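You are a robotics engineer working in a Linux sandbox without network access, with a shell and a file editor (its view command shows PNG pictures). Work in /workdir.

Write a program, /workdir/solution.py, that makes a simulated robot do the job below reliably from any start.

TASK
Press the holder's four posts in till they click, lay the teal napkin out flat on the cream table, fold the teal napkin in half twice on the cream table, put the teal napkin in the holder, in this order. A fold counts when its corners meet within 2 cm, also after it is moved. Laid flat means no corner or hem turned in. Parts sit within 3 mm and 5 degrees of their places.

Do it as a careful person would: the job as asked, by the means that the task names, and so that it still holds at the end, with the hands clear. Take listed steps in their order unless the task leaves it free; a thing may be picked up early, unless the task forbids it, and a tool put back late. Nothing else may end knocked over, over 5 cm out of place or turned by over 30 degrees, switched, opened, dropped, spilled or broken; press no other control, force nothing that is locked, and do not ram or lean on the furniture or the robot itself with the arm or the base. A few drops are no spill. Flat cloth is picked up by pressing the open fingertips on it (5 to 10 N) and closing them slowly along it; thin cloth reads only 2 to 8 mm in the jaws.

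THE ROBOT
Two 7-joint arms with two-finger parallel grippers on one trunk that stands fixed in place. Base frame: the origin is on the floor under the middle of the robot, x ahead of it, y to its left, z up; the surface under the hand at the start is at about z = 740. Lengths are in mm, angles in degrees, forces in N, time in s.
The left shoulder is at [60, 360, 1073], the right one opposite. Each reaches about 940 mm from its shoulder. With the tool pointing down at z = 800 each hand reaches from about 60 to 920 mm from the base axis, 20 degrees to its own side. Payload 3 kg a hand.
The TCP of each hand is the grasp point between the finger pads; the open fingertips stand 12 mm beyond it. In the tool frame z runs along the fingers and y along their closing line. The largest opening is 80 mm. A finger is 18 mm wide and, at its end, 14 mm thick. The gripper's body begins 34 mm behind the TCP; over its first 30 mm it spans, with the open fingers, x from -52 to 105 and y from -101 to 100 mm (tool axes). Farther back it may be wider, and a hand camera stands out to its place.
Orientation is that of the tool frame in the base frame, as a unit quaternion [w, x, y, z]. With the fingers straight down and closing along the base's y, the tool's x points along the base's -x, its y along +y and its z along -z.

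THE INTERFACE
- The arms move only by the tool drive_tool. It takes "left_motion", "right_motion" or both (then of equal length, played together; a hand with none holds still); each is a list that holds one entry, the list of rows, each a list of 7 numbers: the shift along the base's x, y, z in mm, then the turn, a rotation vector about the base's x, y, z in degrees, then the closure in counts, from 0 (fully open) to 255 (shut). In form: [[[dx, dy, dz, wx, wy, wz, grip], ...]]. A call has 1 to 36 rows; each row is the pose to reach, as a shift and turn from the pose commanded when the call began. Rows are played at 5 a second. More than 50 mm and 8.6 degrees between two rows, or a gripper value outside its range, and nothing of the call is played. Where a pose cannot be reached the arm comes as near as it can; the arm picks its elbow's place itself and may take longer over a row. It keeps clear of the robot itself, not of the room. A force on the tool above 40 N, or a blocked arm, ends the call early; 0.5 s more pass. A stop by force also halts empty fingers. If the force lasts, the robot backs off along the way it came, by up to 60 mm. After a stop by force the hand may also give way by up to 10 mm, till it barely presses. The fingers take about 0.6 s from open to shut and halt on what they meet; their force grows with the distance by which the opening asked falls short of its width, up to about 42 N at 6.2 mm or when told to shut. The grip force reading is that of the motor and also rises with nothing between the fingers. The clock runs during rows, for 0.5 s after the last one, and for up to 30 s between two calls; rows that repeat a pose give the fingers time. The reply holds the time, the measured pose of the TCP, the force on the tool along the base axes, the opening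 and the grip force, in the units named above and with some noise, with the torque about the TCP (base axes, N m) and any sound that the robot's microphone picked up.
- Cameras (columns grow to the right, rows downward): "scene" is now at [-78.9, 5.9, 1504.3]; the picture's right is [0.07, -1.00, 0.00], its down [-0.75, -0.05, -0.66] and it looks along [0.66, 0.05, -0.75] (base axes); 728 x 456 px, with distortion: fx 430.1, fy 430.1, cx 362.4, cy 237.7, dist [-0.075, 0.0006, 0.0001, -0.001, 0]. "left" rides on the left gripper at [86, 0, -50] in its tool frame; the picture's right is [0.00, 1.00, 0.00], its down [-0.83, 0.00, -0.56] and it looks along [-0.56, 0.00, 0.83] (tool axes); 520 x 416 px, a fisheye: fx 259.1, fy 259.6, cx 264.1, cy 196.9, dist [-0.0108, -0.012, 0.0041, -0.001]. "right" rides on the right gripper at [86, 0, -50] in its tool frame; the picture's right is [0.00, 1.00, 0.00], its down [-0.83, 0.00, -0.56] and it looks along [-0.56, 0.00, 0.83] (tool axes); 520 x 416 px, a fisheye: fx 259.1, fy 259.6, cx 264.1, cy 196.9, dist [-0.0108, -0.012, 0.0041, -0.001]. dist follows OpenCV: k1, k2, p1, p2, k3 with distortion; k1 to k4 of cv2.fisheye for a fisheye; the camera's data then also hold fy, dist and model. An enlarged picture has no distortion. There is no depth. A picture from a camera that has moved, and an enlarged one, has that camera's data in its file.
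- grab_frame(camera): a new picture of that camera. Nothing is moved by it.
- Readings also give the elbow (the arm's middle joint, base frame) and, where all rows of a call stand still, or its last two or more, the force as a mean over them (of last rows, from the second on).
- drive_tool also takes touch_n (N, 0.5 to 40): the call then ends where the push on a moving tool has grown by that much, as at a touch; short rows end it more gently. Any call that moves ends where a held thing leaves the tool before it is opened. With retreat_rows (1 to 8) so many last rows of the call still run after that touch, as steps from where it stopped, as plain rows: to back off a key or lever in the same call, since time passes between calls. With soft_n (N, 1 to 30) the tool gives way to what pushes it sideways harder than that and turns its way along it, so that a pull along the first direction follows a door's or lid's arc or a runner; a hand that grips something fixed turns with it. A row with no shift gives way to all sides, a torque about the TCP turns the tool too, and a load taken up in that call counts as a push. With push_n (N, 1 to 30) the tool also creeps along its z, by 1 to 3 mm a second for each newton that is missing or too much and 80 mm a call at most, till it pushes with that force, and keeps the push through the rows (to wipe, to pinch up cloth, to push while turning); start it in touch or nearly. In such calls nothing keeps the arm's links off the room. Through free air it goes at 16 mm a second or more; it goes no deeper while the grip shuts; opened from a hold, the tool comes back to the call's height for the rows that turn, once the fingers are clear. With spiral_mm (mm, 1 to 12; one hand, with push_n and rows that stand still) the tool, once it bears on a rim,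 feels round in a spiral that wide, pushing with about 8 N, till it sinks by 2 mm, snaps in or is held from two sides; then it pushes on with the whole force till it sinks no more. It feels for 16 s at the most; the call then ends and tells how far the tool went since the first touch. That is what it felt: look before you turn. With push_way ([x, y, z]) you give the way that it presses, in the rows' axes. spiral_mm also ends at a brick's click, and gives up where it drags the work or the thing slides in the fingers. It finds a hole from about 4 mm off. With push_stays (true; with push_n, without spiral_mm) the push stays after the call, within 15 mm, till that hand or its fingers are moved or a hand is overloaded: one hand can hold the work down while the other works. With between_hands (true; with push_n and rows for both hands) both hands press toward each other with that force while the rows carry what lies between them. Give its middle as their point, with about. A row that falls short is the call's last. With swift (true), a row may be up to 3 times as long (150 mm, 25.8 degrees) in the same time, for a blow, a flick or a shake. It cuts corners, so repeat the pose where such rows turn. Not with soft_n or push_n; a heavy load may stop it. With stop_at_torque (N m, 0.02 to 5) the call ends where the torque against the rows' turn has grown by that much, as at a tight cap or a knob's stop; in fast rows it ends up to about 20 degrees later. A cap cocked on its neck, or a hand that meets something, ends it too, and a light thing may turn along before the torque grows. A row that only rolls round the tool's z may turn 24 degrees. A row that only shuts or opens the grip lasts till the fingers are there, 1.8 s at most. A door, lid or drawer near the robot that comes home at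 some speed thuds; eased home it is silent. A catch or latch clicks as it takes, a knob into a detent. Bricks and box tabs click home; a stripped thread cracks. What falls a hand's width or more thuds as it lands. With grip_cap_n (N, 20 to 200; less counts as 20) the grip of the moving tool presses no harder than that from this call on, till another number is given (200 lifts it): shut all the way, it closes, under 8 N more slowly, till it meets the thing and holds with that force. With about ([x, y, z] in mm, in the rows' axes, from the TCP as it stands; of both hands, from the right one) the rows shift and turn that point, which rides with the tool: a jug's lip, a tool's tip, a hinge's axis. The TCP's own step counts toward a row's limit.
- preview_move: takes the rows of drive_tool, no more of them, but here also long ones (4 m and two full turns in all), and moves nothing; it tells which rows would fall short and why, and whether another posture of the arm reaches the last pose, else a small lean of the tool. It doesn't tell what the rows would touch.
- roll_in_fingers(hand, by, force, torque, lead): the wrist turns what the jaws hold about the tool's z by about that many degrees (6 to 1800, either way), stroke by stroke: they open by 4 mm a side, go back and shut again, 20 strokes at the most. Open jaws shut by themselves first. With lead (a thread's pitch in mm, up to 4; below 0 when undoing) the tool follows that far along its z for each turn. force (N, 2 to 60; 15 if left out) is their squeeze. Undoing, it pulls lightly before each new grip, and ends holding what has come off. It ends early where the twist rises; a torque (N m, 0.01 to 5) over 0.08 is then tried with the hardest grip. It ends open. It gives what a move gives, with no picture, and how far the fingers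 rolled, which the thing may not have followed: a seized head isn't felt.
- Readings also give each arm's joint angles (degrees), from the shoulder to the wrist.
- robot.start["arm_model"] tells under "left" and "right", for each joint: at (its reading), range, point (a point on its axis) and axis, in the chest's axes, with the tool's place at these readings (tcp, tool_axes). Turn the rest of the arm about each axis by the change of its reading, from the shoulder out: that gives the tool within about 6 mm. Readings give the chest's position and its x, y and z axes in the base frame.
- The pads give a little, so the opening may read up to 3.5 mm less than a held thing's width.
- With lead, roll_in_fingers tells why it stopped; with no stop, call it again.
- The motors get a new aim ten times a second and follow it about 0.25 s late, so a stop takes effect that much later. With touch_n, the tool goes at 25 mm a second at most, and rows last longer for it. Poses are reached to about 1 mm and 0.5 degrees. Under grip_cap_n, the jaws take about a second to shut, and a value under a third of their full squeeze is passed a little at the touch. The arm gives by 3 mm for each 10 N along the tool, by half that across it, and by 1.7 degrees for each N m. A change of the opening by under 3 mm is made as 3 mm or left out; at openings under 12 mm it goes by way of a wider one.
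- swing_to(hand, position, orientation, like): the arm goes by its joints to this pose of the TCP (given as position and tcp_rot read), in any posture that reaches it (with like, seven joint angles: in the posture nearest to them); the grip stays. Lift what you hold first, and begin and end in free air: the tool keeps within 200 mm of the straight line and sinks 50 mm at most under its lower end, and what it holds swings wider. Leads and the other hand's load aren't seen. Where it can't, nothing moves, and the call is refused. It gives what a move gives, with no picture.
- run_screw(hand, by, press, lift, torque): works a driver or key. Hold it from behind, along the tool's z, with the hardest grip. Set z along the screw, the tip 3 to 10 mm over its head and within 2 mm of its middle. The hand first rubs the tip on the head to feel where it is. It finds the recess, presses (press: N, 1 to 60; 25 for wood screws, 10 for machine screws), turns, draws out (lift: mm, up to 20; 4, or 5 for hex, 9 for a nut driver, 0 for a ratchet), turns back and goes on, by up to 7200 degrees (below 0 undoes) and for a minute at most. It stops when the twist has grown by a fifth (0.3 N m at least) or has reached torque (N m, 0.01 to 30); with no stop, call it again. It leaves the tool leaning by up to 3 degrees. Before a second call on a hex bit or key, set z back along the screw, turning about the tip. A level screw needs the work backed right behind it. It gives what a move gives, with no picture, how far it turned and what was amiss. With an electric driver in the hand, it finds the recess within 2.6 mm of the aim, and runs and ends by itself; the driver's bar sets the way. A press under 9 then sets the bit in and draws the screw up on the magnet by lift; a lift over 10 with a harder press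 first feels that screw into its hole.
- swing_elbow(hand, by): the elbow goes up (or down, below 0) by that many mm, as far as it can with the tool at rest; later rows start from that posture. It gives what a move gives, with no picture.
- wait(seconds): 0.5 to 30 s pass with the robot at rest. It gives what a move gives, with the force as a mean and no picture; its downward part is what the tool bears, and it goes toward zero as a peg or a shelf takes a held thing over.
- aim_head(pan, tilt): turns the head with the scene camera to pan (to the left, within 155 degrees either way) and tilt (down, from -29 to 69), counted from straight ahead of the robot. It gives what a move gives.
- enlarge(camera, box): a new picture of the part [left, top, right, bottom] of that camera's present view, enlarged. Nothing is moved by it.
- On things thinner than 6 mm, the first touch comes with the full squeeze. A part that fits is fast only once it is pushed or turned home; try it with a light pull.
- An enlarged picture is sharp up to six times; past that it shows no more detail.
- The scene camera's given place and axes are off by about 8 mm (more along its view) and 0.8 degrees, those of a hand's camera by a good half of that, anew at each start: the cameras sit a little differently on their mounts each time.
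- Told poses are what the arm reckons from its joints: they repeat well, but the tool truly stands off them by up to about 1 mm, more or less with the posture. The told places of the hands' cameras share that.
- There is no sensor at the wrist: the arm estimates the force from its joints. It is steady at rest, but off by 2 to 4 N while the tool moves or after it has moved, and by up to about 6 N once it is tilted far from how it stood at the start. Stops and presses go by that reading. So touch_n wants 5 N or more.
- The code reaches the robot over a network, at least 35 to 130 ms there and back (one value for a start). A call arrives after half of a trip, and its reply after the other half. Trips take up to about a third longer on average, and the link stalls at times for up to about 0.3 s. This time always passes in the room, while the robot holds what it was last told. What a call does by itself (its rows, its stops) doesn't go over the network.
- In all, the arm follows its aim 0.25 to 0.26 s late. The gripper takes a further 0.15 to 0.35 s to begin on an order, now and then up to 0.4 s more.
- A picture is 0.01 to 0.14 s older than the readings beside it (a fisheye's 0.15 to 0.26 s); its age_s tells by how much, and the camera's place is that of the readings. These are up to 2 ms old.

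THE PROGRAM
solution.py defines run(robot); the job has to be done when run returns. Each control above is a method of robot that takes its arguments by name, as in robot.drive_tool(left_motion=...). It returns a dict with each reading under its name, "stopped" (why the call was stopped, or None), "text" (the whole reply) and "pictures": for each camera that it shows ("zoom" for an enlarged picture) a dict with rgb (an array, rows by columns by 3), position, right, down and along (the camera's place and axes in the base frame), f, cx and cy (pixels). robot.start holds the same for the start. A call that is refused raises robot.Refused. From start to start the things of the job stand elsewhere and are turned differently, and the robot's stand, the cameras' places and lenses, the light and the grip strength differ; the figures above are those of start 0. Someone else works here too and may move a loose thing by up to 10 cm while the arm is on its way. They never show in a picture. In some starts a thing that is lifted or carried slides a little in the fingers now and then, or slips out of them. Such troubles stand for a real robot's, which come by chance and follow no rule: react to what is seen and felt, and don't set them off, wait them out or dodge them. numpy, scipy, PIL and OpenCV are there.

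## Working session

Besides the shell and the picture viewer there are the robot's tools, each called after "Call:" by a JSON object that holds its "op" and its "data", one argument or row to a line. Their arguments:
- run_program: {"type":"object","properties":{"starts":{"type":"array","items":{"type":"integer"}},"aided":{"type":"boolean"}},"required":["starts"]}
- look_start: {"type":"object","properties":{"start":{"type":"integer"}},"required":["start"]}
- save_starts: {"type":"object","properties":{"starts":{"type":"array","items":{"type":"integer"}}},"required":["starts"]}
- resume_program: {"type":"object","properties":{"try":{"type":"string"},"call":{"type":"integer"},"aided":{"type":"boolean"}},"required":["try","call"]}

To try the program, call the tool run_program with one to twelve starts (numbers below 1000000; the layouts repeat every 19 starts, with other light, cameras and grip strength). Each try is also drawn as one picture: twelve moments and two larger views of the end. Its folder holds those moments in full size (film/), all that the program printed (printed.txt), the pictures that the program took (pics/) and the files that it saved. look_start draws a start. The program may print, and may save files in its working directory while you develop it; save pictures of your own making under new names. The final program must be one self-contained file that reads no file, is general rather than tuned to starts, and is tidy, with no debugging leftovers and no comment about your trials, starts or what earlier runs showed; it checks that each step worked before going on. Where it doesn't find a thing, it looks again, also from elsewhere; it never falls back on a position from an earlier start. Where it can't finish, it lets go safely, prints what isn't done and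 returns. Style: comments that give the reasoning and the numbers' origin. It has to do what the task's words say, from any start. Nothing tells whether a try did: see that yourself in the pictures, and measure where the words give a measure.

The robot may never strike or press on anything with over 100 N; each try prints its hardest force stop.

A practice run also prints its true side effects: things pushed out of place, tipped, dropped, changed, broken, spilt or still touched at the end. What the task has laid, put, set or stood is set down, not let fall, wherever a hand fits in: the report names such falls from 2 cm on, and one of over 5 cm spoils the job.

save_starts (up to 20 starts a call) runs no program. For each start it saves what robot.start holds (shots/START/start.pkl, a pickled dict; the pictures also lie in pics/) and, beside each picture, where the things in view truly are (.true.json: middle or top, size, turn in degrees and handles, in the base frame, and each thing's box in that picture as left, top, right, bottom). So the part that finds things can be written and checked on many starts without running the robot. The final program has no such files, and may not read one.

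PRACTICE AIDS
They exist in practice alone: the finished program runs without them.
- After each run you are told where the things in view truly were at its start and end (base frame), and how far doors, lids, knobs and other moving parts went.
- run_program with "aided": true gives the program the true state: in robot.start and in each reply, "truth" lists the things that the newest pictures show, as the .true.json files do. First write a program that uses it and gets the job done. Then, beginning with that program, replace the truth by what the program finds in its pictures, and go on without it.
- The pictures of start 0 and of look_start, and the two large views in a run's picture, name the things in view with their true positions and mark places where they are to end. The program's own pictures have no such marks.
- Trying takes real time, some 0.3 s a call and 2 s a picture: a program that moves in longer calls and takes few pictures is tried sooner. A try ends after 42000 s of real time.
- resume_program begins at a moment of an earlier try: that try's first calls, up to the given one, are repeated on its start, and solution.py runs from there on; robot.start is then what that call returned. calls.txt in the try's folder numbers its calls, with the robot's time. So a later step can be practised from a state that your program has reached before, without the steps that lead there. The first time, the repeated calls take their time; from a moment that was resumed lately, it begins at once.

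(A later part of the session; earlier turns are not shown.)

```bash
cd /workdir; cat /tmp/mock.py; echo ------; cat /tmp/m2.py; echo -----; cat src/c_room.py | sed -n 1,331p
```

```text
# smoke test: kinematic robot, flat picture of a scripted napkin
import sys,os,pickle,types,numpy as np
from scipy.spatial.transform import Rotation as R
os.makedirs('/tmp/mock',exist_ok=True); os.chdir('/tmp/mock'); open('log.txt','w')
m=types.ModuleType('s'); exec(compile(open('/workdir/solution.py').read(),'/workdir/solution.py','exec'),m.__dict__)
D=pickle.load(open('/workdir/runs/101_start11/seen.pkl','rb')); import glob
S=pickle.load(open(sorted(glob.glob('/workdir/shots/*/start.pkl'))[0],'rb'))
class Robot:
    class Refused(Exception): pass
    def __init__(s): s.start=S; s.n={k:v for k,v in S.items() if k not in('pictures','truth')}; s.cloth=(np.array([620,80,3.]),372,372)
    def rep(s,**k): s.n['time_s']+=1; return dict(s.n,stopped=None,text='',**k)
    def put(s,h,p,r): x,y,z,w=r.as_quat(); s.n[h+'_position']=list(p); s.n[h+'_tcp_rot']=[w,x,y,z]
    def rot(s,h): w,x,y,z=s.n[h+'_tcp_rot']; return R.from_quat([x,y,z,w])
    def drive_tool(s,**k):
        for h in m.HANDS:
            if h+'_motion' in k:
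                rows=np.array(k[h+'_motion'][0]); assert len(rows)<=36
                d=np.diff(np.vstack([np.zeros(7),rows]),axis=0); f=3 if k.get('swift') else 1; assert np.linalg.norm(d[:,:3],axis=1).max()<=50*f and np.linalg.norm(d[:,3:6],axis=1).max()<9.5*f,d
                r=rows[-1]; s.put(h,np.array(s.n[h+'_position'])+r[:3],R.from_rotvec(r[3:6],degrees=True)*s.rot(h)); s.n[h+'_width']=max(2.5,80*(1-r[6]/255)); s.n[h+'_wrist_force']=[0,0,k.get('push_n',0)]
        return s.rep()
    def swing_to(s,hand,position,orientation,like): w,x,y,z=orientation; s.put(hand,position,R.from_quat([x,y,z,w])); return s.rep()
    def preview_move(s,**k): assert all(len(v[0])<=36 for v in k.values()); return dict(text='')
    def wait(s,seconds): return s.rep()
    def swing_elbow(s,hand,by): return s.rep()
    def aim_head(s,pan,tilt): s.n['head pan, tilt']=[pan,tilt]; return s.rep()
    def draw(s,p):
        v=m.View(p); H,W=p['rgb'].shape[:2]; uv=np.dstack(np.meshgrid(np.arange(W),np.arange(H))).reshape(-1,2)
        pose,L,Wd=s.cloth; o=m.own_places(v.on_level(uv,742),pose)+[L/2,Wd/2]; ins=(o>0).all(1)&(o<[L,Wd]).all(1); im=np.tile(np.array([200,190,165],np.uint8),(H*W,1))
        im[ins]=(165,180,175); im[ins&(o%93<84).all(1)]=(40,120,125); return dict(p,rgb=im.reshape(H,W,3))
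    def grab_frame(s,camera):
        p=dict(S['pictures'][camera])
        if camera!='scene':
            M=s.rot(camera).as_matrix(); p.update(position=s.n[camera+'_position']+M@[86,0,-50],right=M@[0,1,0],down=M@[-.83,0,-.56],along=M@[-.56,0,.83])
        return s.rep(pictures={camera:s.draw(p)})
    def enlarge(s,camera,box):
        p=dict(S['pictures']['scene']); k=1.8; p.update(f=p['f']*k,fy=p['fy']*k); return s.rep(pictures={'zoom':s.draw(p)})
rb=Robot(); room=m.Room(rb); st=pickle.load(open('/workdir/runs/093_start30/state.pkl','rb')); st.pop('mount'); st.pop('cream'); room.__dict__.update(st)
room.cream={c:m.tints(types.SimpleNamespace(rgb=np.full((9,9,3),[200,190,165],np.uint8)))[4,4] for c in('scene','left','right')}
room.slide_holder=lambda goal,*a: setattr(room,'holder',np.array(goal,float)); room.refind_block=room.refind_holder=lambda *a:None
n=m.Napkin(room)
exec(open(sys.argv[1]).read() if len(sys.argv)>1 else '''
o=n.see()
for want in ("hem","tips","tip","flip"):
    print(want,any(n.spread(o,want,p,-w if want=="flip" else w) for _,g,p,w in n.moves(o) if g==want.replace("flip","hem")))
n.hands.pinches=dict(n.hands.pinches); n.rig.set_jaws(m.HANDS,0); n.hands.let_go()
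n.hands.heap_aside(n.see(),[])
m.POINTED,P=10,m.POINTED; n.open_corner(o.corners()[0][0].place,o.corners()[0][1]); m.POINTED=P
o=n.lay_flat(); n.fold_first(o)
rb.cloth=(np.r_[n.spot,30],372,192); o=n.see(); print(n.strip_misfit(o)); n.fold_second(o)
rb.cloth=(np.r_[n.spot-78*m.heading(30),30],188,192); o=n.see(); print(n.square_misfit(o)); print(n.put_in_holder(o))
''')
------
import itertools
LAY=((251,245,-40),(251,175,-40),(221,157,-40),(190,139,-40),(135,106,-40),(67,53,-40),(43,33,-29),(20,15,-18),(0,10,-6))
for tx,ty in ((670,20),(570,120)):
    room.table=np.array([tx,ty,0.])[:len(room.table)]
    for hx,hy in ((548,-298),(560,-282),(575,-278),(590,-272)):
      for dx,dy,da in ((0,0,0),(4,-6,3)):
        room.holder=np.array([hx+dx,ty+hy+dy,30.+da]); room.block=np.array([tx,ty+400,0.]); room.seated={0,1,2,3}
        ahead=m.heading(35); pin=m.crease_pinches(np.array([650,150.]),ahead)
        P={h:m.tilted(m.at(pin[h].place,750),35-90*m.SIDE[h],t) for h,t in zip(m.HANDS,(18,9))}
        hold=m.Hold(P); way=m.way_of(hold,[(86-b,8,z,l) for b,z,l in LAY],room.holder[:2],room.holder[2],m.HOLDER_Z+m.TIP)
        print(ty,hx,hy,[round(w['left'].lean@m.heading(30)) for w in way],[round(room.wall_gap(w['right'])) for w in way[:5]],[round(room.wall_gap(w['right'].at_height(740))) for w in way[1:4]],[round(min(room.leeway(p,0) for p in w.values())) for w in way[4:]],round(min(room.leeway(p,61) for p in way[-1].values())))
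-----
# ---- The work place ----

PARK = {"left": Pose([430.0, 380.0, 1250.0]), "right": Pose([430.0, -330.0, 1250.0])}  # out of the head's view
PARK_JOINTS = (0, -33, 0, 124, 0, 89, 0)
HEAD_AIMS = ((8, 44), (20, 52), (-8, 52), (8, 36))     # the first takes in the whole table
TRAVEL_Z = 890.0    # a carried post's foot then clears the other posts and the crumpled napkin (about 830)
POST_JAWS = 32.0    # leaves 9 mm a side round a post
HOLDER_GRIP_Z = 792.0   # the TCP at a seated post: the hand's body is then 13 mm over the others
# The hand's body with its camera, and the wrist above it (tool axes), from the robot's description.
HAND_BODY = np.array([[x, y, z] for x, y in ((-40, -101), (-52, 0), (-40, 101), (40, 101), (110, 25), (110, -25), (40, -101))
                      for z in (-34, -100)] + [[-55, 0, -200], [55, 0, -200], [0, 55, -200], [0, -55, -200]], float)
HAND_BOXES = [((-40, -101, -100), (40, 101, -34)), ((-52, -30, -100), (110, 30, -34))]    # the same as two boxes


class Room:
    """What is known of the table and the rigid things on it, and safe ways round them."""

    def __init__(self, robot):
        self.rig = Rig(robot)
        self.cream = {}
        self.table = self.holder = self.block = None
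        self.seated = set()     # the holder's holes that have their posts
        self.in_block = []      # the block's seats that may hold a post
        self.lane = 0.0         # the y along which the napkin is worked
        self.home = None        # where the holder stood before it was slid anywhere

    # -- moving --

    def wall_gap(self, pose):
        """How far the hand stays inside the table's edges at the walls, and 5 mm off the counter; or well above its rim."""
        body = pose.p + HAND_BODY @ pose.rot.T
        own, spare = own_places(body, self.table), np.interp(body[:, 2] - COUNTER_Z, (15, 40), (-5, 60))
        return min(*(np.array(TABLE_SIZE) / 2 - own.max(0)), TABLE_SIZE[1] / 2 + COUNTER_GAP + min(own[:, 1] + spare))

    def leeway(self, pose, jaws):
        """How far hand and fingers stay from the standing posts and from the holder's and the block's rims.

        These all rise from the table, so where a pose is clear, the way straight down to it is clear too.
        """
        posts = [*placed(HOLES, self.holder)[list(self.seated)], *placed(SEATS, self.block)[list(set(self.in_block))]]
        balls = [(*post, z, BALL_RADIUS) for post in posts
                 for z in np.linspace(HOLDER_Z, POST_FOOT_Z + POST_LENGTH - BALL_RADIUS, 7)]
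        # The rims count from 4 mm under their tops, so that fingers may stand on those.
        boxes = placed(rectangle(HOLDER_SIDE, HOLDER_SIDE), self.holder), placed(rectangle(*BLOCK_SIZE), self.block)
        rims = np.vstack([np.linspace(box, np.roll(box, 1, 0), 30).reshape(-1, 2) for box in boxes])
        balls = np.vstack(balls + [np.c_[rims, np.tile([HOLDER_Z - 4, 0.0], (len(rims), 1))]])
        own = (balls[:, :3] - pose.p) @ pose.rot
        span = np.array([FINGER[0] / 2, jaws / 2 + FINGER[1] + 1])
        return min(np.min(np.linalg.norm(own - np.clip(own, low, high), axis=1) - balls[:, 3])
                   for low, high in HAND_BOXES + [(at(-span, -34), at(span, TIP))])

    def clear(self, hand, pose, jaws):
        """Whether a hand may stand there: within reach, its body off walls and table, and 3 mm off the rigid things."""
        return (reaches(hand, pose) and self.wall_gap(pose) > 0 and min(pose.p[2] + HAND_BODY @ pose.rot[2]) > TABLE_Z + 12
                and (pose.p[2] > TRAVEL_Z or self.leeway(pose, jaws) > 3))

    def pose_at(self, hand, p, prefer=None, turns=range(-180, 181, 5), tilts=(0,), spare=0.0):
        """A pose at p that reach and walls allow, turned and tilted as little as may be; or None."""
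        def gap(pose):      # the hand may have to come down from there
            return self.wall_gap(pose.at_height(TABLE_Z))

        prefer = bearing(hand, p) if prefer is None else prefer
        for tilt in tilts:
            poses = [tilted(p, prefer + turn, tilt) for turn in turns]
            poses = [pose for pose in poses if reaches(hand, pose, spare) and gap(pose) > -10]
            if poses:
                return min(poses, key=lambda pose: abs(pose.yaw - prefer) - 4 * min(gap(pose), 10))
        return None

    def travel(self, hand, goal, height=TRAVEL_Z, **options):
        """Up, across and down to a pose. False if the hand was stopped or fell short."""
        start = self.rig.pose(hand)
        way = [goal]
        if goal.p[2] < height:
            way.insert(0, goal.at_height(height))
        if start.p[2] < height - 3:
            way.insert(0, start.at_height(height))
        if dist(start.p[:2], goal.p[:2]) < 25 and abs(start.yaw - goal.yaw) < 10:
            way = [goal]
        reply = self.rig.follow({hand: way}, **options)
        self.mind_elbow(hand)
        return not reply["stopped"] and dist(self.rig.pose(hand).p, goal.p) < 8

    def mind_elbow(self, hand):
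        """Untwists the left arm when its elbow, some 70 mm thick, strays toward the wall."""
        if hand == "left" and self.rig.now["left_elbow"][1] > self.table[1] + TABLE_SIZE[1] / 2 - 115:
            self.untwist(0.0)

    def untwist(self, inward):
        """Swivels the left elbow to so many degrees inward of its arm's upright plane."""
        pose, joints = self.rig.pose("left"), list(self.rig.now["left_joint angles"])
        joints[0], joints[2] = -bearing("left", pose.p) - inward, inward
        j = self.rig.now["left_joint angles"][2]  # DEV
        self.rig.swing("left", pose, joints)
        log("      untwist", j, self.rig.now["left_joint angles"][2])  # DEV

    def park(self, hands=HANDS):
        """Takes the hands out of the head's view; by the joints, which also resets the elbows."""
        away = {h: self.rig.pose(h) for h in hands if dist(self.rig.pose(h).p, PARK[h].p) > 10}
        # Such a swing may sink by 50 mm.
        low = {h: pose.at_height(TRAVEL_Z + 55) for h, pose in away.items() if pose.p[2] < TRAVEL_Z + 50}
        if low:
            self.rig.go(low)
        for hand in away:
            self.rig.swing(hand, PARK[hand], PARK_JOINTS)

    def let_go(self):
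        """Lowers what the hands hold till it touches, opens the jaws and takes the hands clear."""
        holding = [hand for hand in HANDS if self.rig.opening[hand] == 0 and self.rig.width(hand) > EMPTY_JAWS]
        for hands in filter(None, [holding] + [[hand] for hand in holding]):
            self.rig.go({hand: self.rig.pose(hand).at_height(TABLE_Z + TIP + 8) for hand in hands}, speed=40, touch_n=8)
        for hand in holding:
            self.rig.set_jaws([hand], POST_JAWS, rows=3)
        self.park()

    def settle(self, hand, goal):
        """Takes out the millimetre or two by which a long move ends off its goal."""
        for _ in range(3):
            if dist(self.rig.pose(hand).p, goal.p) > 0.5:
                self.rig.go({hand: goal}, rest=1)

    # -- looking --

    def look_from(self, aim):
        """The head's view with that pan and tilt."""
        if dist(self.rig.now["head pan, tilt"], aim) > 1:
            self.rig.note(self.rig.robot.aim_head(pan=aim[0], tilt=aim[1]))
        return self.look("scene")

    def look_closely(self, outline):
        """An enlarged view from the head of that outline on the table."""
        return self.rig.enlarge(self.look("scene"), [at(p, TABLE_Z) for p in outline])

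    def look(self, camera):
        view = self.rig.look(camera)
        if camera not in self.cream:
            # Before the table is found: the part ahead of the robot that any table it works at covers.
            area = (placed(rectangle(450, 750), (675, 75, 0)) if self.table is None
                    else placed(rectangle(*TABLE_SIZE), self.table))
            self.cream[camera] = cream_of(view, area)
        return view

    def find_things(self):
        """Table, holder and block from the head's camera, turning the head if one is missing."""
        for aim in HEAD_AIMS:
            view, cream = self.look_from(aim), self.cream["scene"]
            table = find_table(view, cream)
            holder = None if table is None else find_holder(view, cream, table)
            block = None if holder is None else find_block(view, cream, table, holder)
            if block is not None:
                self.table, self.holder, self.block = table, holder, block
                return view
        raise Trouble("the table, the holder or the posts' block was not found")

    def survey(self):
        """Finds the things, and the cameras' mount errors from the holder's holes seen from several sides."""
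        self.park()
        scene = self.find_things()
        sightings = []

        def sight(camera, view):
            holder = find_holder(view, self.cream[camera], self.table)
            if holder is not None:
                holder[2] = self.holder[2] + wrap(holder[2] - self.holder[2], 90)
                if dist(holder[:2], self.holder[:2]) < 60:
                    sightings.extend((camera, view.picture, k, view.project(at(place, HOLDER_Z)))
                                     for k, place in holes_in(view, holder).items())

        sight("scene", self.rig.enlarge(scene, [at(p, HOLDER_Z) for p in placed(rectangle(400, 400), self.holder)]))
        for hand in HANDS:
            away = heading(bearing(hand, self.holder))
            short = max(0.0, dist(self.holder[:2], SHOULDER[hand][:2]) - 720)
            spot = self.holder[:2] - away * short
            spot[1] = max(spot[1], self.table[1] - TABLE_SIZE[1] / 2 + 150)
            for turn, z in ((40, 950), (-35, 1000), (-115, 1000)):
                self.travel(hand, Pose(at(spot, z), angle_of(away) + turn * SIDE[hand], away * min(short / 8, 15)), rest=1)
                sight(hand, self.look(hand))
            self.park([hand])
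        if min(sum(s[0] == camera for s in sightings) for camera in self.rig.mount) < 3:
            return False
        mounts, holder = fit_mounts(sightings, self.holder)
        self.rig.mount.update(mounts)
        self.find_things()
        if dist(holder[:2], self.holder[:2]) < 8:
            self.holder = holder
        return True

    def refind_holder(self, post=None):
        """The holder's pose anew from the head. Its holes keep their numbers, or go by a post's (number, place)."""
        self.park()
        for aim in HEAD_AIMS:
            holder = find_holder(self.look_from(aim), self.cream["scene"], self.table)
            if holder is not None:
                angle = self.holder[2]
                if post and min(dist(hole, post[1]) for hole in placed(HOLES, holder)) < 15:
                    angle += wrap(angle_of(post[1] - holder[:2]) - angle_of(HOLES[post[0]]) - angle)
                self.holder = np.r_[holder[:2], angle + wrap(holder[2] - angle, 90)]
                return
        raise Trouble("the holder is no longer to be seen")

    def refind_block(self):
        """The block's pose anew from the head, unless the closer look before still agrees with that."""
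        self.park()
        block = find_block(self.look_from(HEAD_AIMS[0]), self.cream["scene"], self.table, self.holder)
        if block is not None and dist(block[:2], self.block[:2]) > 18:
            self.block = np.r_[block[:2], self.block[2] + wrap(block[2] - self.block[2], 180)]

    def grip_post(self, hand, pose, foot_z):
        """Shuts the jaws on the upright post near that pose, after a last look; False if it isn't there."""
        self.travel(hand, pose.at_height(foot_z + POST_LENGTH + 47), opening=POST_JAWS, rest=1)
        place, score = find_upright_post(self.look(hand), self.cream[hand], pose.p, foot_z, 16.0)
        if score < POST_SEEN:
            return False
        pose = Pose(at(place, pose.p[2]), pose.yaw, pose.lean)
        above = pose.at_height(foot_z + POST_LENGTH + TIP + 6)
        self.rig.go({hand: above})
        self.settle(hand, above)
        self.rig.go({hand: pose}, touch_n=8)
        if self.rig.pose(hand).p[2] < above.p[2] - 15:     # past the post's top, so it is between the fingers
            self.settle(hand, pose)
            self.rig.set_jaws([hand], 0.0, rows=2)
        log("  grip", hand, pose, "w", self.rig.width(hand), "t", self.rig.now["time_s"])  # DEV
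        if not self.holds_post(hand):
            self.let_go_post(hand)
        return self.holds_post(hand)

    def holds_post(self, hand):
        return abs(self.rig.width(hand) - 2 * POST_RADIUS) < 3.0

    def let_go_post(self, hand):
        self.rig.set_jaws([hand], POST_JAWS, rows=3)
        self.rig.go({hand: self.rig.pose(hand).at_height(TRAVEL_Z)}, speed=150)

    def holder_at(self, goal, near, square):
        return dist(self.holder[:2], goal[:2]) < near and abs(self.holder[2] - goal[2]) < square

    def slide_holder(self, goal, near=10.0, square=5.0):
        """Slides the holder by a seated post to within `near` mm and `square` degrees of a pose."""
        self.refind_holder()
        for _ in range(6 if len(self.seated) > 1 else 2):     # by one post it can hardly be turned
            self.home = self.holder if self.home is None else self.home
            log("  slide: holder", self.holder, "goal", goal, devtruth(self.rig, "napkin holder"), "t", self.rig.now["time_s"])  # DEV
            if self.holder_at(goal, near, square):
                return True
            move = next(filter(None, (self.holder_move(hand, self.holder + part * (goal - self.holder))
                                      for part in (1.0, 0.5) for hand in HANDS[::-1])), None)
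            if move is None:
                return False
            (hand, k, start, end), post = move, None
            if self.grip_post(hand, start, POST_FOOT_Z):
                self.rig.go({hand: end}, speed=60)
                log("    slid", start, end, self.rig.force(hand), self.rig.now[hand + "_ft_torque"])  # DEV
                post = (k, self.rig.pose(hand).p[:2]) if self.holds_post(hand) else None
                self.let_go_post(hand)
            self.refind_holder(post)
        return False

    def holder_move(self, hand, goal):
        """(hand, a post's number, pose at that post, pose at its goal), or None.

        A round post turns in the jaws under about 0.25 N m, so the one is taken about which the
        table's friction has the least moment: in line with the shift, or off it to suit the turn.
        """
        shift, turn = goal[:2] - self.holder[:2], goal[2] - self.holder[2]
        spin = 103.0 ** 2 * math.radians(turn)      # friction acts 103 mm from such a square's middle on average

        def moment(k):
            arms = [placed(HOLES[k], pose) - pose[:2] for pose in (self.holder, goal)]
            return max(abs(spin - left_of(arm) @ shift) for arm in arms)

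        for k in sorted(self.seated, key=moment):
            here, there = (at(placed(HOLES[k], pose), HOLDER_GRIP_Z) for pose in (self.holder, goal))
            for swing in sorted(range(-100, 101, 10), key=abs):
                yaw = bearing(hand, here) + swing - turn / 2
                ends = Pose(here, yaw), Pose(there, yaw + turn)
                if all(reaches(hand, pose, 5.0) and self.wall_gap(pose) > 5 for pose in ends):
                    return (hand, k, *ends)
        return None

    def sight_block(self):
        """Takes the block's exact pose from close by, True if it could; if it has been moved, the head finds it again."""
        for _ in range(3):
            spot = at(self.block, 915.0)
            spot[1] = min(spot[1], self.table[1] + TABLE_SIZE[1] / 2 - 115)
            spot[:2] = within_reach("left", spot, 750.0)
            along = wrap(self.block[2], 180)
            pose = self.pose_at("left", spot, along, tilts=(0, -15))
            if pose is not None and self.travel("left", pose, rest=1):
                view, cream = self.look("left"), self.cream["left"]
                # Its last place is tried first, since the hand's shadow by the wall looks like beech.
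                rough = refine_block(view, cream, self.block, 0.55)
                rough = find_block(view, cream, self.table, self.holder) if rough is None else rough
                if rough is not None:
                    rough[2] = self.block[2] + wrap(rough[2] - self.block[2], 180)
                    exact = refine_block(view, cream, rough, 0.3)
                    near = dist(rough[:2], self.block[:2]) < 40
                    self.block = rough if exact is None else exact
                    if exact is not None and near:
                        return True
                    continue
            self.refind_block()
        return False

    def level_at(self, p):
        """The height of what lies under a place: the holder's top or the table's."""
        outline = placed(rectangle(HOLDER_SIDE, HOLDER_SIDE), self.holder).astype(np.float32)
        return HOLDER_Z if cv2.pointPolygonTest(outline, (float(p[0]), float(p[1])), False) > 0 else TABLE_Z

    def bare_table(self):
        """A chart, and its cells of table that bear neither the block nor the napkin."""
        chart, view = Chart(self.table, np.array([360.0, 510.0]), 5.0), self.look("scene")
        teal = view.sample(chart.grid(TABLE_Z + 1), tints(view, self.cream["scene"]))[..., 0] < -0.15
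        return chart, (chart.mask(placed(rectangle(*TABLE_SIZE), self.table)) & ~(teal & seen(view, chart.grid(TABLE_Z)))
                       & ~chart.mask(placed(rectangle(*BLOCK_SIZE), self.block)))

    def open_spot(self, radius):
        """A place that both hands reach, with bare table for up to that radius round it."""
        chart, bare = self.bare_table()
        bare &= ~chart.mask(placed(rectangle(HOLDER_SIDE, HOLDER_SIDE), self.holder))
        space, places = ndimage.distance_transform_edt(bare) * chart.step, chart.grid(0)[..., :2]
        for hand in HANDS:
            span = np.linalg.norm(places - SHOULDER[hand][:2], axis=-1)
            space[(span > 740) | (span < 430)] = 0
        score = np.minimum(space, radius) - 0.02 * np.linalg.norm(places - self.holder[:2], axis=-1)
        return places[np.unravel_index(score.argmax(), score.shape)]


def within_reach(hand, p, radius):
    """The level place nearest to p that lies within that radius of the hand's shoulder."""
    out = np.asarray(p[:2]) - SHOULDER[hand][:2]
    return SHOULDER[hand][:2] + unit(out) * min(np.linalg.norm(out), radius)
```

```bash
cd /workdir; cat > /tmp/m3.py <<'E'
import itertools,pickle,cv2,glob
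for run in sys.argv[2:] or ('158_start112','158_start114','158_start121'):
    r=glob.glob('/workdir/runs/*'+run.split('_')[-1])[-1]
    D=pickle.load(open(r+'/seen.pkl','rb'))
    d=[x for x in D if x['tag']=='fetched'][0]
    pic=dict(d['picture'],rgb=cv2.imdecode(d['picture']['rgb'],1)); v=m.View(pic,d['mount'])
    room.table,room.holder,room.block=d['table'],d['holder'],d['block']; room.seated={0,1,2,3}
    room.lane=pickle.load(open(r+'/state.pkl','rb'))['lane']
    o=m.Outline(v,d['cream'],room.table,742)
    print(run,o.box.round(),room.holder.round(),room.block.round(),room.table.round(),room.lane)
    H=n.hands; ahead,line=m.heading(o.box[2]),m.heading(o.box[2]+90); rim=o.box[:2]+o.width/2*line
    pins=m.crease_pinches(rim,ahead)
    for h,p in pins.items():
        print(' ',h,p.place.round(),[(round(c),round(q.yaw),round(q.tilt)) for c,q in H.stances(h,p)])
        for turn in (-180,0):
          print('    ',[(round(q.yaw),t,m.reaches(h,q),round(room.wall_gap(q)),round(room.leeway(q,47)),round(m.wrist_bend(h,q))) for t in p.tilts for q in [m.tilted(m.at(p.place,740+m.dip(t)),m.wrap(p.angle,180)+turn+180*(h=='right'),t)]])
E
python3 /tmp/mock.py /tmp/m3.py; cd /workdir; grep -n "fetched\|no middle" runs/158_start112/log.txt | head
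```

```text
158_start112 [674. 126.  33.] [ 577. -255.   31.] [698. 372.  30.] [772.  22.   0.] 78.66455710196806
  left [627. 198.] [(4, -57, 18), (7, -57, 15), (13, -57, 11)]
     [(-237, 18, False, 241, 76, 60), (-237, 15, False, 239, 72, 56), (-237, 11, False, 237, 68, 51)]
     [(-57, 18, np.True_, 192, 24, 21), (-57, 15, np.True_, 195, 25, 23), (-57, 11, np.True_, 199, 27, 26)]
  right [714.  64.] []
     [(-57, 9, False, 300, 68, 69), (-57, 12, False, 301, 70, 70), (-57, 6, False, 299, 66, 69), (-57, 2, False, 298, 63, 69)]
     [(123, 9, False, 289, 58, 69), (123, 12, False, 286, 56, 70), (123, 6, False, 291, 59, 69), (123, 2, False, 295, 61, 69)]
158_start114 [613. 102.  39.] [ 577. -208.   32.] [591. 454.  -8.] [724.  70.   0.] 136.17855747226704
  left [560. 168.] [(11, -51, 11), (23, -51, 18), (26, -51, 15)]
     [(-231, 18, False, 312, 79, 56), (-231, 15, False, 310, 82, 52), (-231, 11, False, 308, 84, 47)]
     [(-51, 18, np.True_, 276, 160, 12), (-51, 15, np.True_, 279, 157, 14), (-51, 11, np.True_, 283, 154, 18)]
  right [660.  45.] [(8, -51, 9), (10, 129, 9), (12, -51, 12), (12, -51, 6), (13, 129, 12), (13, 129, 6), (17, -51, 2), (18, 129, 2)]
     [(-51, 9, True, 309, 37, 56), (-51, 12, True, 310, 38, 56), (-51, 6, True, 308, 35, 56), (-51, 2, True, 306, 33, 56)]
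     [(129, 9, True, 296, 27, 58), (129, 12, True, 293, 25, 60), (129, 6, True, 299, 29, 57), (129, 2, True, 303, 31, 56)]
158_start121 [605. 153.  36.] [ 577. -153.   31.] [542. 505. -13.] [576. 122.   0.] 165.0
  left [556. 221.] [(12, -54, 11), (24, -54, 18), (27, -54, 15)]
     [(-234, 18, False, 243, 78, 53), (-234, 15, False, 246, 80, 49), (-234, 11, False, 249, 83, 43)]
     [(-54, 18, np.True_, 268, 147, 14), (-54, 15, np.True_, 266, 149, 15), (-54, 11, np.True_, 265, 150, 18)]
  right [649.  93.] [(9, 126, 9), (9, -54, 9), (12, 126, 12), (12, 126, 6), (12, -54, 6), (12, -54, 12), (17, 126, 2), (18, -54, 2)]
     [(-54, 9, True, 170, 30, 61), (-54, 12, True, 171, 30, 62), (-54, 6, True, 169, 31, 60), (-54, 2, True, 167, 31, 60)]
     [(126, 9, True, 158, 27, 60), (126, 12, True, 155, 25, 61), (126, 6, True, 161, 29, 60), (126, 2, True, 165, 31, 60)]
192:SEE fetched #43 [674. 126.  33.] 381 187 fill 0.935 cell [0.0, 0.82, 0.95] area 66 C 4 | open 0.52 top 757 hems 34 354 22 374 diag 376 354 z [741 742 742 741] t 923
193:  no middle None
197:SEE fetched #45 [674. 126.  33.] 381 187 fill 0.933 cell [0.0, 0.82, 0.95] area 66 C 4 | open 0.52 top 757 hems 34 354 22 374 diag 376 354 z [741 742 742 741] t 923
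198:  no middle None
202:SEE fetched #47 [674. 126.  33.] 381 187 fill 0.934 cell [0.0, 0.82, 0.96] area 67 C 4 | open 0.52 top 757 hems 34 354 22 374 diag 376 354 z [741 742 742 741] t 923
203:  no middle None
```

```bash
cd /workdir; cat >> /tmp/m3.py <<'E'
    end=np.array([636.,room.lane-5])
    for opt in sorted(itertools.product(*(H.stances(h,p) for h,p in pins.items())),key=lambda o:sum(c for c,_ in o))[:6]:
        P={h:q for h,(_,q) in zip(pins,opt)}; hold=m.Hold(P)
        lay=[hold.poses(end-[b,0],m.TOUCH_Z+z,0,l) for b,z,l in m.DOUBLED_LAY]; lift=hold.lift_way(end-[130,0],m.TOUCH_Z+245); ld=n.loading_way(hold)
        f=lambda W:''.join('N' if w is None else 'a' if not H.apart(w) else 'L' if not room.clear('left',w['left'],0) else 'R' if not room.clear('right',w['right'],0) else '.' for w in W)
        print('   ',[(round(q.yaw),round(q.tilt)) for q in P.values()],H.apart(P),round(m.arm_gap(P)),f(lift),f(lay),f(ld))
E
python3 /tmp/mock.py /tmp/m3.py | grep -v "^     \["; cd /workdir; grep -n "FLAT" -A32 runs/158_start112/log.txt | head -42 | cut -c1-230
```

```text
158_start112 [674. 126.  33.] [ 577. -255.   31.] [698. 372.  30.] [772.  22.   0.] 78.66455710196806
  left [627. 198.] [(4, -57, 18), (7, -57, 15), (13, -57, 11)]
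  right [714.  64.] []
158_start114 [613. 102.  39.] [ 577. -208.   32.] [591. 454.  -8.] [724.  70.   0.] 136.17855747226704
  left [560. 168.] [(11, -51, 11), (23, -51, 18), (26, -51, 15)]
  right [660.  45.] [(8, -51, 9), (10, 129, 9), (12, -51, 12), (12, -51, 6), (13, 129, 12), (13, 129, 6), (17, -51, 2), (18, 129, 2)]
    [(-51, 11), (-51, 9)] False 162 NNNNN NNNNNNNN NNNNNNNN
    [(-51, 11), (129, 9)] True 211 ..... N....... ........
    [(-51, 11), (-51, 12)] False 152 NNNNN NNNNNNNN NNNNNNNN
    [(-51, 11), (-51, 6)] False 171 NNNNN NNNNNNNN NNNNNNNN
    [(-51, 11), (129, 12)] True 219 ..... N....... ........
    [(-51, 11), (129, 6)] True 203 ..... N....... ........
158_start121 [605. 153.  36.] [ 577. -153.   31.] [542. 505. -13.] [576. 122.   0.] 165.0
  left [556. 221.] [(12, -54, 11), (24, -54, 18), (27, -54, 15)]
  right [649.  93.] [(9, 126, 9), (9, -54, 9), (12, 126, 12), (12, 126, 6), (12, -54, 6), (12, -54, 12), (17, 126, 2), (18, -54, 2)]
    [(-54, 11), (126, 9)] True 211 ..... N....... ........
    [(-54, 11), (-54, 9)] False 162 NNNNN NNNNNNNN NNNNNNNN
    [(-54, 11), (126, 12)] True 219 ..... N....... ........
    [(-54, 11), (126, 6)] True 203 ..... N....... ........
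    [(-54, 11), (-54, 6)] False 171 NNNNN NNNNNNNN NNNNNNNN
    [(-54, 11), (-54, 12)] False 152 NNNNN NNNNNNNN NNNNNNNN
160:FLAT
161-  shift left [-4.5  1.5] 0.97
162-  end left [-12.6  -0.1] [(2, 10, 1)]
163-  shift right [-3.  0.] 0.97
164-  end right [-9.2  1.9] [(1, 8, 8)]
165-  pinch <[431.7 226.9 752.9] yaw -2 lean [-6.   0.2]> <[426.5 -76.9 752. ] yaw -2 lean [ 0. -0.]> off [ 1.8  0.2 -0. ] [1.5 0.2 0.2] F [13.1  6.   7.5 14.4] w [2.2, 1.8] t 832.0
166-  @held 259 [2.2, 1.8] [[360, -322, -31], [12, -268, -21], [6, 4, -30], [371, 49, -29]]
167-  @hang 300 [2.0, 2.0] [[6, -312, -367], [-1, -290, -21], [7, 9, -27], [33, 41, -349]]
168-  fling 1.1 [516.6 268.9] [4, 4]
169-  lying left None
170-  lying right None
171-  lying left (array([-26.2,  16.1]), [(3, -3, 1)])
172-  lying right (array([-36.4,  21.7]), [(0, -2, 2)])
173-  lying left (array([-3.2, -2.2]), [(3, 0, 1)])
174-  lying right (array([-1. ,  3.5]), [(0, -1, 1)])
175-  @down 274 [2.0, 1.8] [[-16, -319, -13], [17, -282, -13], [4, 14, -13], [-17, 48, -13]]
176-SEE fold_first #42 [674. 126.  33.] 381 187 fill 0.934 cell [0.0, 0.82, 0.95] area 66 C 4 | open 0.52 top 757 hems 34 354 22 374 diag 376 354 z [741 742 742 741] t 877
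177-  #fold_first max 376 [[0, 0, 0], [21, -27, 1], [375, -20, 1], [374, 2, 0]]
178- misfit 14
179-   holder [ 763.7 -330.     5.9] 0.73 [60 63  6 64]
180-   holder [ 763.7 -330.     5.9] 0.73 [60 63  6 64]
181-  slide: holder [ 763.7 -330.     5.9] goal [ 578. -256.   30.] [([765.0, -331.0, 749.0], 0, -174.0)] t 877.4
182-   post [ 750.  -209.9] score [0.68, 0.74]
183-  grip right <[ 750.  -209.9  792. ] yaw 0 lean [0. 0.]> w 14.0 t 890.6
184-    slid <[ 751.2 -209.7  792. ] yaw 0 lean [0. 0.]> <[ 517.5 -151.2  792. ] yaw 24 lean [0. 0.]> [ 1.9 -3.   3.7] [0.03, 0.25, -0.05]
185-   holder [ 596.5 -243.8   39. ] 0.72 [63 62 67 37]
186-  slide: holder [ 596.5 -243.8   39. ] goal [ 578. -256.   30.] [([596.0, -245.0, 749.0], 0, -141.0)] t 901.8
187-   post [ 672.6 -340.3] score [0.73, 0.77]
188-  grip right <[ 672.6 -340.3  792. ] yaw 7 lean [0. 0.]> w 14.0 t 913.3
189-    slid <[ 672.6 -337.8  792. ] yaw 7 lean [0. 0.]> <[ 638.5 -360.8  792. ] yaw -2 lean [0. 0.]> [-1.8  1.7 -0.5] [-0.05, 0.18, -0.13]
190-   holder [ 577.3 -255.3   31.1] 0.74 [62 62 67 62]
191-  slide: holder [ 577.3 -255.3   31.1] goal [ 578. -256.   30.] [([576.0, -257.0, 749.0], 0, -149.0)] t 923.1
192-SEE fetched #43 [674. 126.  33.] 381 187 fill 0.935 cell [0.0, 0.82, 0.95] area 66 C 4 | open 0.52 top 757 hems 34 354 22 374 diag 376 354 z [741 742 742 741] t 923
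```

```bash
cd /workdir; sed -n 1,140p src/a_core.py
```

```text
import itertools
import math

import cv2
import numpy as np
from scipy import ndimage, optimize, spatial, stats
from scipy.spatial.transform import Rotation
import time, pickle, json  # DEV
np.set_printoptions(precision=1, suppress=True, linewidth=200)  # DEV
CAP = 1e9  # DEV
def log(*a): open("log.txt", "a").write(" ".join(str(x) for x in a) + "\n")  # DEV

# Lengths are in mm, angles in degrees, forces in N; places are in the base frame.

# ---- The robot, from its description ----
HANDS = ("left", "right")
OTHER = {"left": "right", "right": "left"}
SIDE = {"left": 1.0, "right": -1.0}
SHOULDER = {"left": np.array([60.0, 360.0, 1073.0]), "right": np.array([60.0, -360.0, 1073.0])}
DOWN = np.diag([-1.0, 1.0, -1.0])   # fingers down, hand camera toward the robot
UP = np.array([0.0, 0.0, 1.0])
FULL_OPEN = 80.0
EMPTY_JAWS = 0.9                    # shut on nothing, they read about 0.7
TIP = 12.0                          # the fingertips stand this far beyond the TCP
FINGER = (18.0, 14.0)               # a fingertip's width and thickness
WRIST_BACK, WRIST_OFF = 207.0, 88.0  # the wrist's middle from the TCP (arm model)
UPPER_ARM, FOREARM = 327.0, 393.0   # (arm model)
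ELBOW_MAX_Y = 388.0                 # the elbow bulges by 95 mm, and the wall on the left may stand at 515
ARM_MAX, ARM_MIN = 690.0, 245.0     # shoulder to wrist: 719 stretched, 225 folded, less a margin
ROLL_RANGE = {"left": (-195.0, 105.0), "right": (-105.0, 195.0)}  # last joint, less 14 degrees
MAX_ROWS = 36

TABLE_Z = 740.0


class Trouble(Exception):
    """A step has failed in a way that trying again does not mend."""


# ---- Geometry ----

def unit(v):
    v = np.asarray(v, float)
    return v / max(np.linalg.norm(v), 1e-9)


def heading(deg):
    """The level unit vector at that angle from the base's x."""
    return np.array([math.cos(math.radians(deg)), math.sin(math.radians(deg))])


def angle_of(v):
    return math.degrees(math.atan2(v[1], v[0]))


def wrap(deg, period=360.0):
    return (deg + period / 2) % period - period / 2


def left_of(v):
    return np.array([-v[1], v[0]])


def at(xy, z):
    return np.array([xy[0], xy[1], z], float)


def dist(a, b):
    return float(np.linalg.norm(np.asarray(a, float) - np.asarray(b, float)))


def placed(points, pose):
    """Points of a thing's own plane in the base frame; its pose is (x, y, angle)."""
    u = heading(pose[2])
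    return np.asarray(pose[:2]) + np.asarray(points, float) @ np.array([u, left_of(u)])


def own_places(points, pose):
    """The other way round: places of the base frame in a thing's own plane."""
    return placed(np.asarray(points)[..., :2] - pose[:2], (0, 0, -pose[2]))


def rectangle(length, width):
    return np.array([[-1, -1], [1, -1], [1, 1], [-1, 1]]) * [length / 2, width / 2]


class Pose:
    """A tool pose: the TCP, a yaw about the vertical and a lean.

    At yaw 0 the hand camera looks along +x and the jaws close along y. The
    lean is a level vector: the fingers point that way by its length in degrees.
    Blending these numbers never winds the wrist the long way round.
    """

    def __init__(self, p, yaw=0.0, lean=(0.0, 0.0)):
        self.p, self.yaw, self.lean = np.array(p, float), float(yaw), np.array(lean, float)

    @property
    def rot(self):
        swing, turn = (cv2.Rodrigues(np.radians(v))[0] for v in ([self.lean[1], -self.lean[0], 0], [0, 0, self.yaw]))
        return swing @ turn @ DOWN

    def moved(self, shift):
        return Pose(self.p + shift, self.yaw, self.lean)

    @property
    def tilt(self):
        return float(self.lean @ heading(self.yaw))

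    def at_height(self, z):
        return Pose(at(self.p, z), self.yaw, self.lean)

    def blend(self, other, t):
        return Pose(self.p + t * (other.p - self.p), self.yaw + t * (other.yaw - self.yaw),
                    self.lean + t * (other.lean - self.lean))
    def __repr__(self): return f"<{self.p} yaw {self.yaw:.0f} lean {self.lean}>"  # DEV


def tilted(p, yaw, tilt):
    """A pose tilted about the jaws' closing line, so both fingertips stay level; above 0 the camera dips."""
    return Pose(p, yaw, tilt * heading(yaw))


def dip(tilt):
    """How far under the TCP a tilted finger's lowest edge lies."""
    return TIP * math.cos(math.radians(tilt)) + FINGER[0] / 2 * math.sin(math.radians(abs(tilt)))


def bearing(hand, p):
    """The direction from that hand's shoulder to a place."""
    return angle_of(np.asarray(p)[:2] - SHOULDER[hand][:2])


def wrist_of(hand, pose):
    z = pose.rot[:, 2]
    flange = pose.p - WRIST_BACK * z
    # The wrist's middle lies beside the tool's axis, toward the forearm, which comes from above.
    back = SHOULDER[hand] + 150.0 * UP - flange
    return flange + WRIST_OFF * unit(back - (back @ z) * z)
```

```bash
cd /workdir; sed -n 140,175p src/a_core.py; cat /tmp/v3.py; cat /tmp/ld.py; cat /tmp/mm.py; cat /tmp/fc.py; python3 - <<'E'
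import pickle,numpy as np
D=pickle.load(open('/workdir/runs/158_start112/seen.pkl','rb'))
for i,d in enumerate(D[28:44]): print(i+28,d['tag'],d['camera'],np.round(d['picture']['position']),d['truth'] and np.round(d['truth']['own_corners']).astype(int).tolist())
E
```

```text
def elbow_of(hand, wrist):
    """The elbow stands in the arm's upright plane; a hand drawn in sends it back and outward."""
    arm = wrist - SHOULDER[hand]
    length = np.linalg.norm(arm)
    rise = math.asin(arm[2] / length) + math.acos((UPPER_ARM ** 2 + length ** 2 - FOREARM ** 2) / (2 * UPPER_ARM * length))
    return SHOULDER[hand] + UPPER_ARM * at(math.cos(rise) * unit(arm[:2]), math.sin(rise))


def reaches(hand, pose, spare=0.0):
    """Whether the arm gets there with its last joint in range and its elbow off the wall on the left."""
    wrist, (low, high) = wrist_of(hand, pose), ROLL_RANGE[hand]
    if not (ARM_MIN + spare <= dist(wrist, SHOULDER[hand]) <= ARM_MAX - spare and low <= pose.yaw - bearing(hand, pose.p) <= high):
        return False
    # With the hand high and drawn in, the arm also swivels its elbow outward, by up to 50 mm.
    return hand == "right" or (elbow_of(hand, wrist)[1] < max(ELBOW_MAX_Y, wrist[1])
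                               and dist(pose.p[:2], SHOULDER[hand][:2]) > np.interp(pose.p[2], (880, 900, 1000), (0, 300, 360)))


def wrist_bend(hand, pose):
    """The angle between forearm and fingers at a pose within reach."""
    wrist = wrist_of(hand, pose)
    return math.degrees(math.acos(unit(wrist - elbow_of(hand, wrist)) @ pose.rot[:, 2]))


# ---- Cameras ----

class View:
    """A picture with its camera's place, corrected by a mount error (turn, shift in its axes)."""

    def __init__(self, picture, error=np.zeros(6)):
        self.picture, self.rgb = picture, picture["rgb"]
        told = np.array([picture["right"], picture["down"], picture["along"]], float).T
        told = Rotation.from_matrix(told).as_matrix()
        self.axes = told @ Rotation.from_rotvec(error[:3], degrees=True).as_matrix()
# usage: v3.py cols run:idx-or-tags ...   raw pictures
import pickle,cv2,numpy as np,sys
cols=int(sys.argv[1]); out=[]; W=1560//cols; Hh=W*4//5
for a in sys.argv[2:]:
  r,idx=a.split(':'); S=pickle.load(open(f'/workdir/runs/{r}/seen.pkl','rb'))
  for i in ([int(i) for i in idx.split(',')] if idx[0].isdigit() else [i for i,d in enumerate(S) if d['tag'] in idx.split(',') or d['tag']+d['camera'][0] in idx.split(',')]):
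    im=cv2.resize(cv2.imdecode(S[i]['picture']['rgb'],1)[...,::-1],(W,Hh),interpolation=cv2.INTER_AREA); im=(255*(im/255.)**0.7).astype(np.uint8)
    cv2.putText(im,f"{r} {i} {S[i]['tag']} {S[i]['camera'][0]}",(3,14),0,.5,(0,0,255),1); out.append(im)
while len(out)%cols: out.append(out[0]*0)
cv2.imwrite('/workdir/v/a.png',np.vstack([np.hstack(out[k:k+cols]) for k in range(0,len(out),cols)]))
import pickle,cv2
def load(r):
    D=pickle.load(open(f'/workdir/runs/{r}/seen.pkl','rb'))
    for d in D:
        if d['picture']['rgb'].ndim<3: d['picture']['rgb']=cv2.imdecode(d['picture']['rgb'],1)
    return D
import sys,glob,re; sys.path.insert(0,'/tmp')
from ld import load
from off import m
import cv2,numpy as np
out=[]
for r in sorted(sum([glob.glob('/workdir/runs/'+p) for p in sys.argv[1:]],[])):
    r=r.split('/')[-1]; D=load(r)
    for i,d in enumerate(D):
        if d['tag']!='fold_first': continue
        k=next((k for k in range(i,min(i+6,len(D))) if D[k]['tag']=='hover' and D[k]['camera']=='left'),None)
        b=next((k for k in range(i,min(i+9,len(D))) if D[k]['tag']=='behind'),None)
        if k is None or b is None: continue
        e=D[b]; lb=m.teal_in(m.View(e['picture'],e['mount']),e['cream'],e['patch']).mean()
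        d=D[k]; v=m.View(d['picture'],d['mount']); C=np.array(d['truth']['own_corners'])[:,:2]
        A=m.heading(35); s=C@A; L=m.left_of(A)
        lo=[max(C[sel],key=lambda c:c@L) for sel in (s<s.mean(),s>s.mean())]
        up=[min(C[sel],key=lambda c:c@L) for sel in (s<s.mean(),s>s.mean())]
        A=m.unit(lo[1]-lo[0]); L=m.left_of(A); c=np.mean(lo,0)
        g=m.level_grid(c,-L,A,(-15,115),(-48,48)); im=v.sample(g)[...,::-1].copy(); im=(255*(im/255.)**0.8).astype(np.uint8)
        for t in range(0,110,10): cv2.line(im,(0,30+2*t),(6,30+2*t),(0,0,255))
        cv2.putText(im,f"{r[9:]} {i} {lb:.2f} "+' '.join('%d'%((a-b)@L) for a,b in zip(lo,up)),(3,14),0,.5,(0,0,255),1); out.append(im)
while len(out)%8: out.append(out[0]*0)
cv2.imwrite('/workdir/v/a.png',np.vstack([np.hstack(out[k:k+8]) for k in range(0,len(out),8)]))
import sys,glob; sys.path.insert(0,'/tmp')
from ld import load
from off import m
import cv2,numpy as np,pickle
out=[]; data=[]
for r in sorted(sum([glob.glob('/workdir/runs/'+p) for p in sys.argv[1:]],[])):
    r=r.split('/')[-1]; D=load(r)
    for i,d in enumerate(D):
        if d['tag']!='f1corner': continue
        v=m.View(d['picture'],d['mount']); C=np.array(d['truth']['own_corners']); A=m.heading(35)*m.SIDE[d['camera']]; L=m.heading(125)
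        s=C[:,:2]@A; P=C[s>s.mean()]; g0=P[np.argmax(P[:,:2]@(A+L)),:2]
        f=m.find_corner(v,d['cream'],g0,-L,-A,20.)
        if f is None: print('none',r,i); continue
        c,al=f; inw=m.left_of(al)*np.sign(m.left_of(al)@-L)
        g=m.level_grid(c,inw,al,(-12,85),(-12,85)); raw=v.sample(g); im=(255*(raw[...,::-1]/255.)**0.8).astype(np.uint8).copy()
        Q=(P[:,:2]-c)@np.array([al,inw]).T
        for q in Q: cv2.circle(im,(int(24+2*q[0]),int(24+2*q[1])),1,(0,0,255),-1)
        cv2.putText(im,f"{r[9:]} {i}{d['camera'][0]} {m.dist(*P):.0f}",(60,185),0,.5,(0,0,255),1); out.append(im); data.append((r,i,d,c,inw,al,Q,m.dist(*P)))
pickle.dump(data,open('/tmp/fc.pkl','wb'))
while len(out)%8: out.append(out[0]*0)
cv2.imwrite('/workdir/v/a.png',np.vstack([np.hstack(out[k:k+8]) for k in range(0,len(out),8)]))
28 held left [352. 207. 832.] [[787, -123, 741], [439, -64, 751], [437, 208, 742], [803, 248, 743]]
29 held right [341. -53. 821.] [[787, -123, 741], [439, -64, 751], [437, 208, 742], [803, 248, 743]]
30 hang left [ 591.  427. 1174.] [[388, 170, 756], [401, 191, 1102], [650, 355, 1096], [692, 352, 774]]
31 hang right [ 343.  230. 1195.] [[387, 171, 756], [401, 190, 1102], [650, 355, 1096], [692, 352, 774]]
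32 arc left [718. 246. 908.] [[442, 93, 741], [527, -4, 832], [776, 173, 830], [745, 293, 741]]
33 arc right [462.  62. 908.] [[442, 93, 741], [527, -4, 833], [776, 173, 830], [745, 293, 741]]
34 arc left [699. 273. 884.] [[442, 93, 741], [504, 24, 808], [753, 197, 805], [745, 293, 741]]
35 arc right [438.  90. 883.] [[442, 93, 741], [504, 24, 808], [753, 197, 805], [745, 293, 741]]
36 arc left [689. 319. 851.] [[442, 92, 741], [490, 76, 774], [740, 241, 772], [745, 294, 741]]
37 arc right [427. 144. 850.] [[442, 92, 741], [490, 76, 774], [740, 241, 772], [745, 294, 741]]
38 down left [669. 328. 805.] [[442, 92, 741], [491, 85, 741], [730, 260, 741], [747, 297, 741]]
39 down right [429. 167. 803.] [[442, 92, 741], [491, 85, 741], [730, 260, 741], [747, 297, 741]]
40 f1corner left [726. 319. 941.] [[452, 105, 741], [484, 94, 742], [778, 292, 742], [765, 310, 741]]
41 f1corner right [417. 110. 940.] [[452, 105, 741], [484, 94, 742], [778, 292, 742], [765, 310, 741]]
42 fold_first scene [ -75.   13. 1511.] [[452, 105, 741], [484, 94, 742], [778, 292, 742], [765, 310, 741]]
43 fetched scene [ -75.   12. 1511.] [[452, 105, 741], [484, 94, 742], [778, 292, 742], [765, 310, 741]]
```

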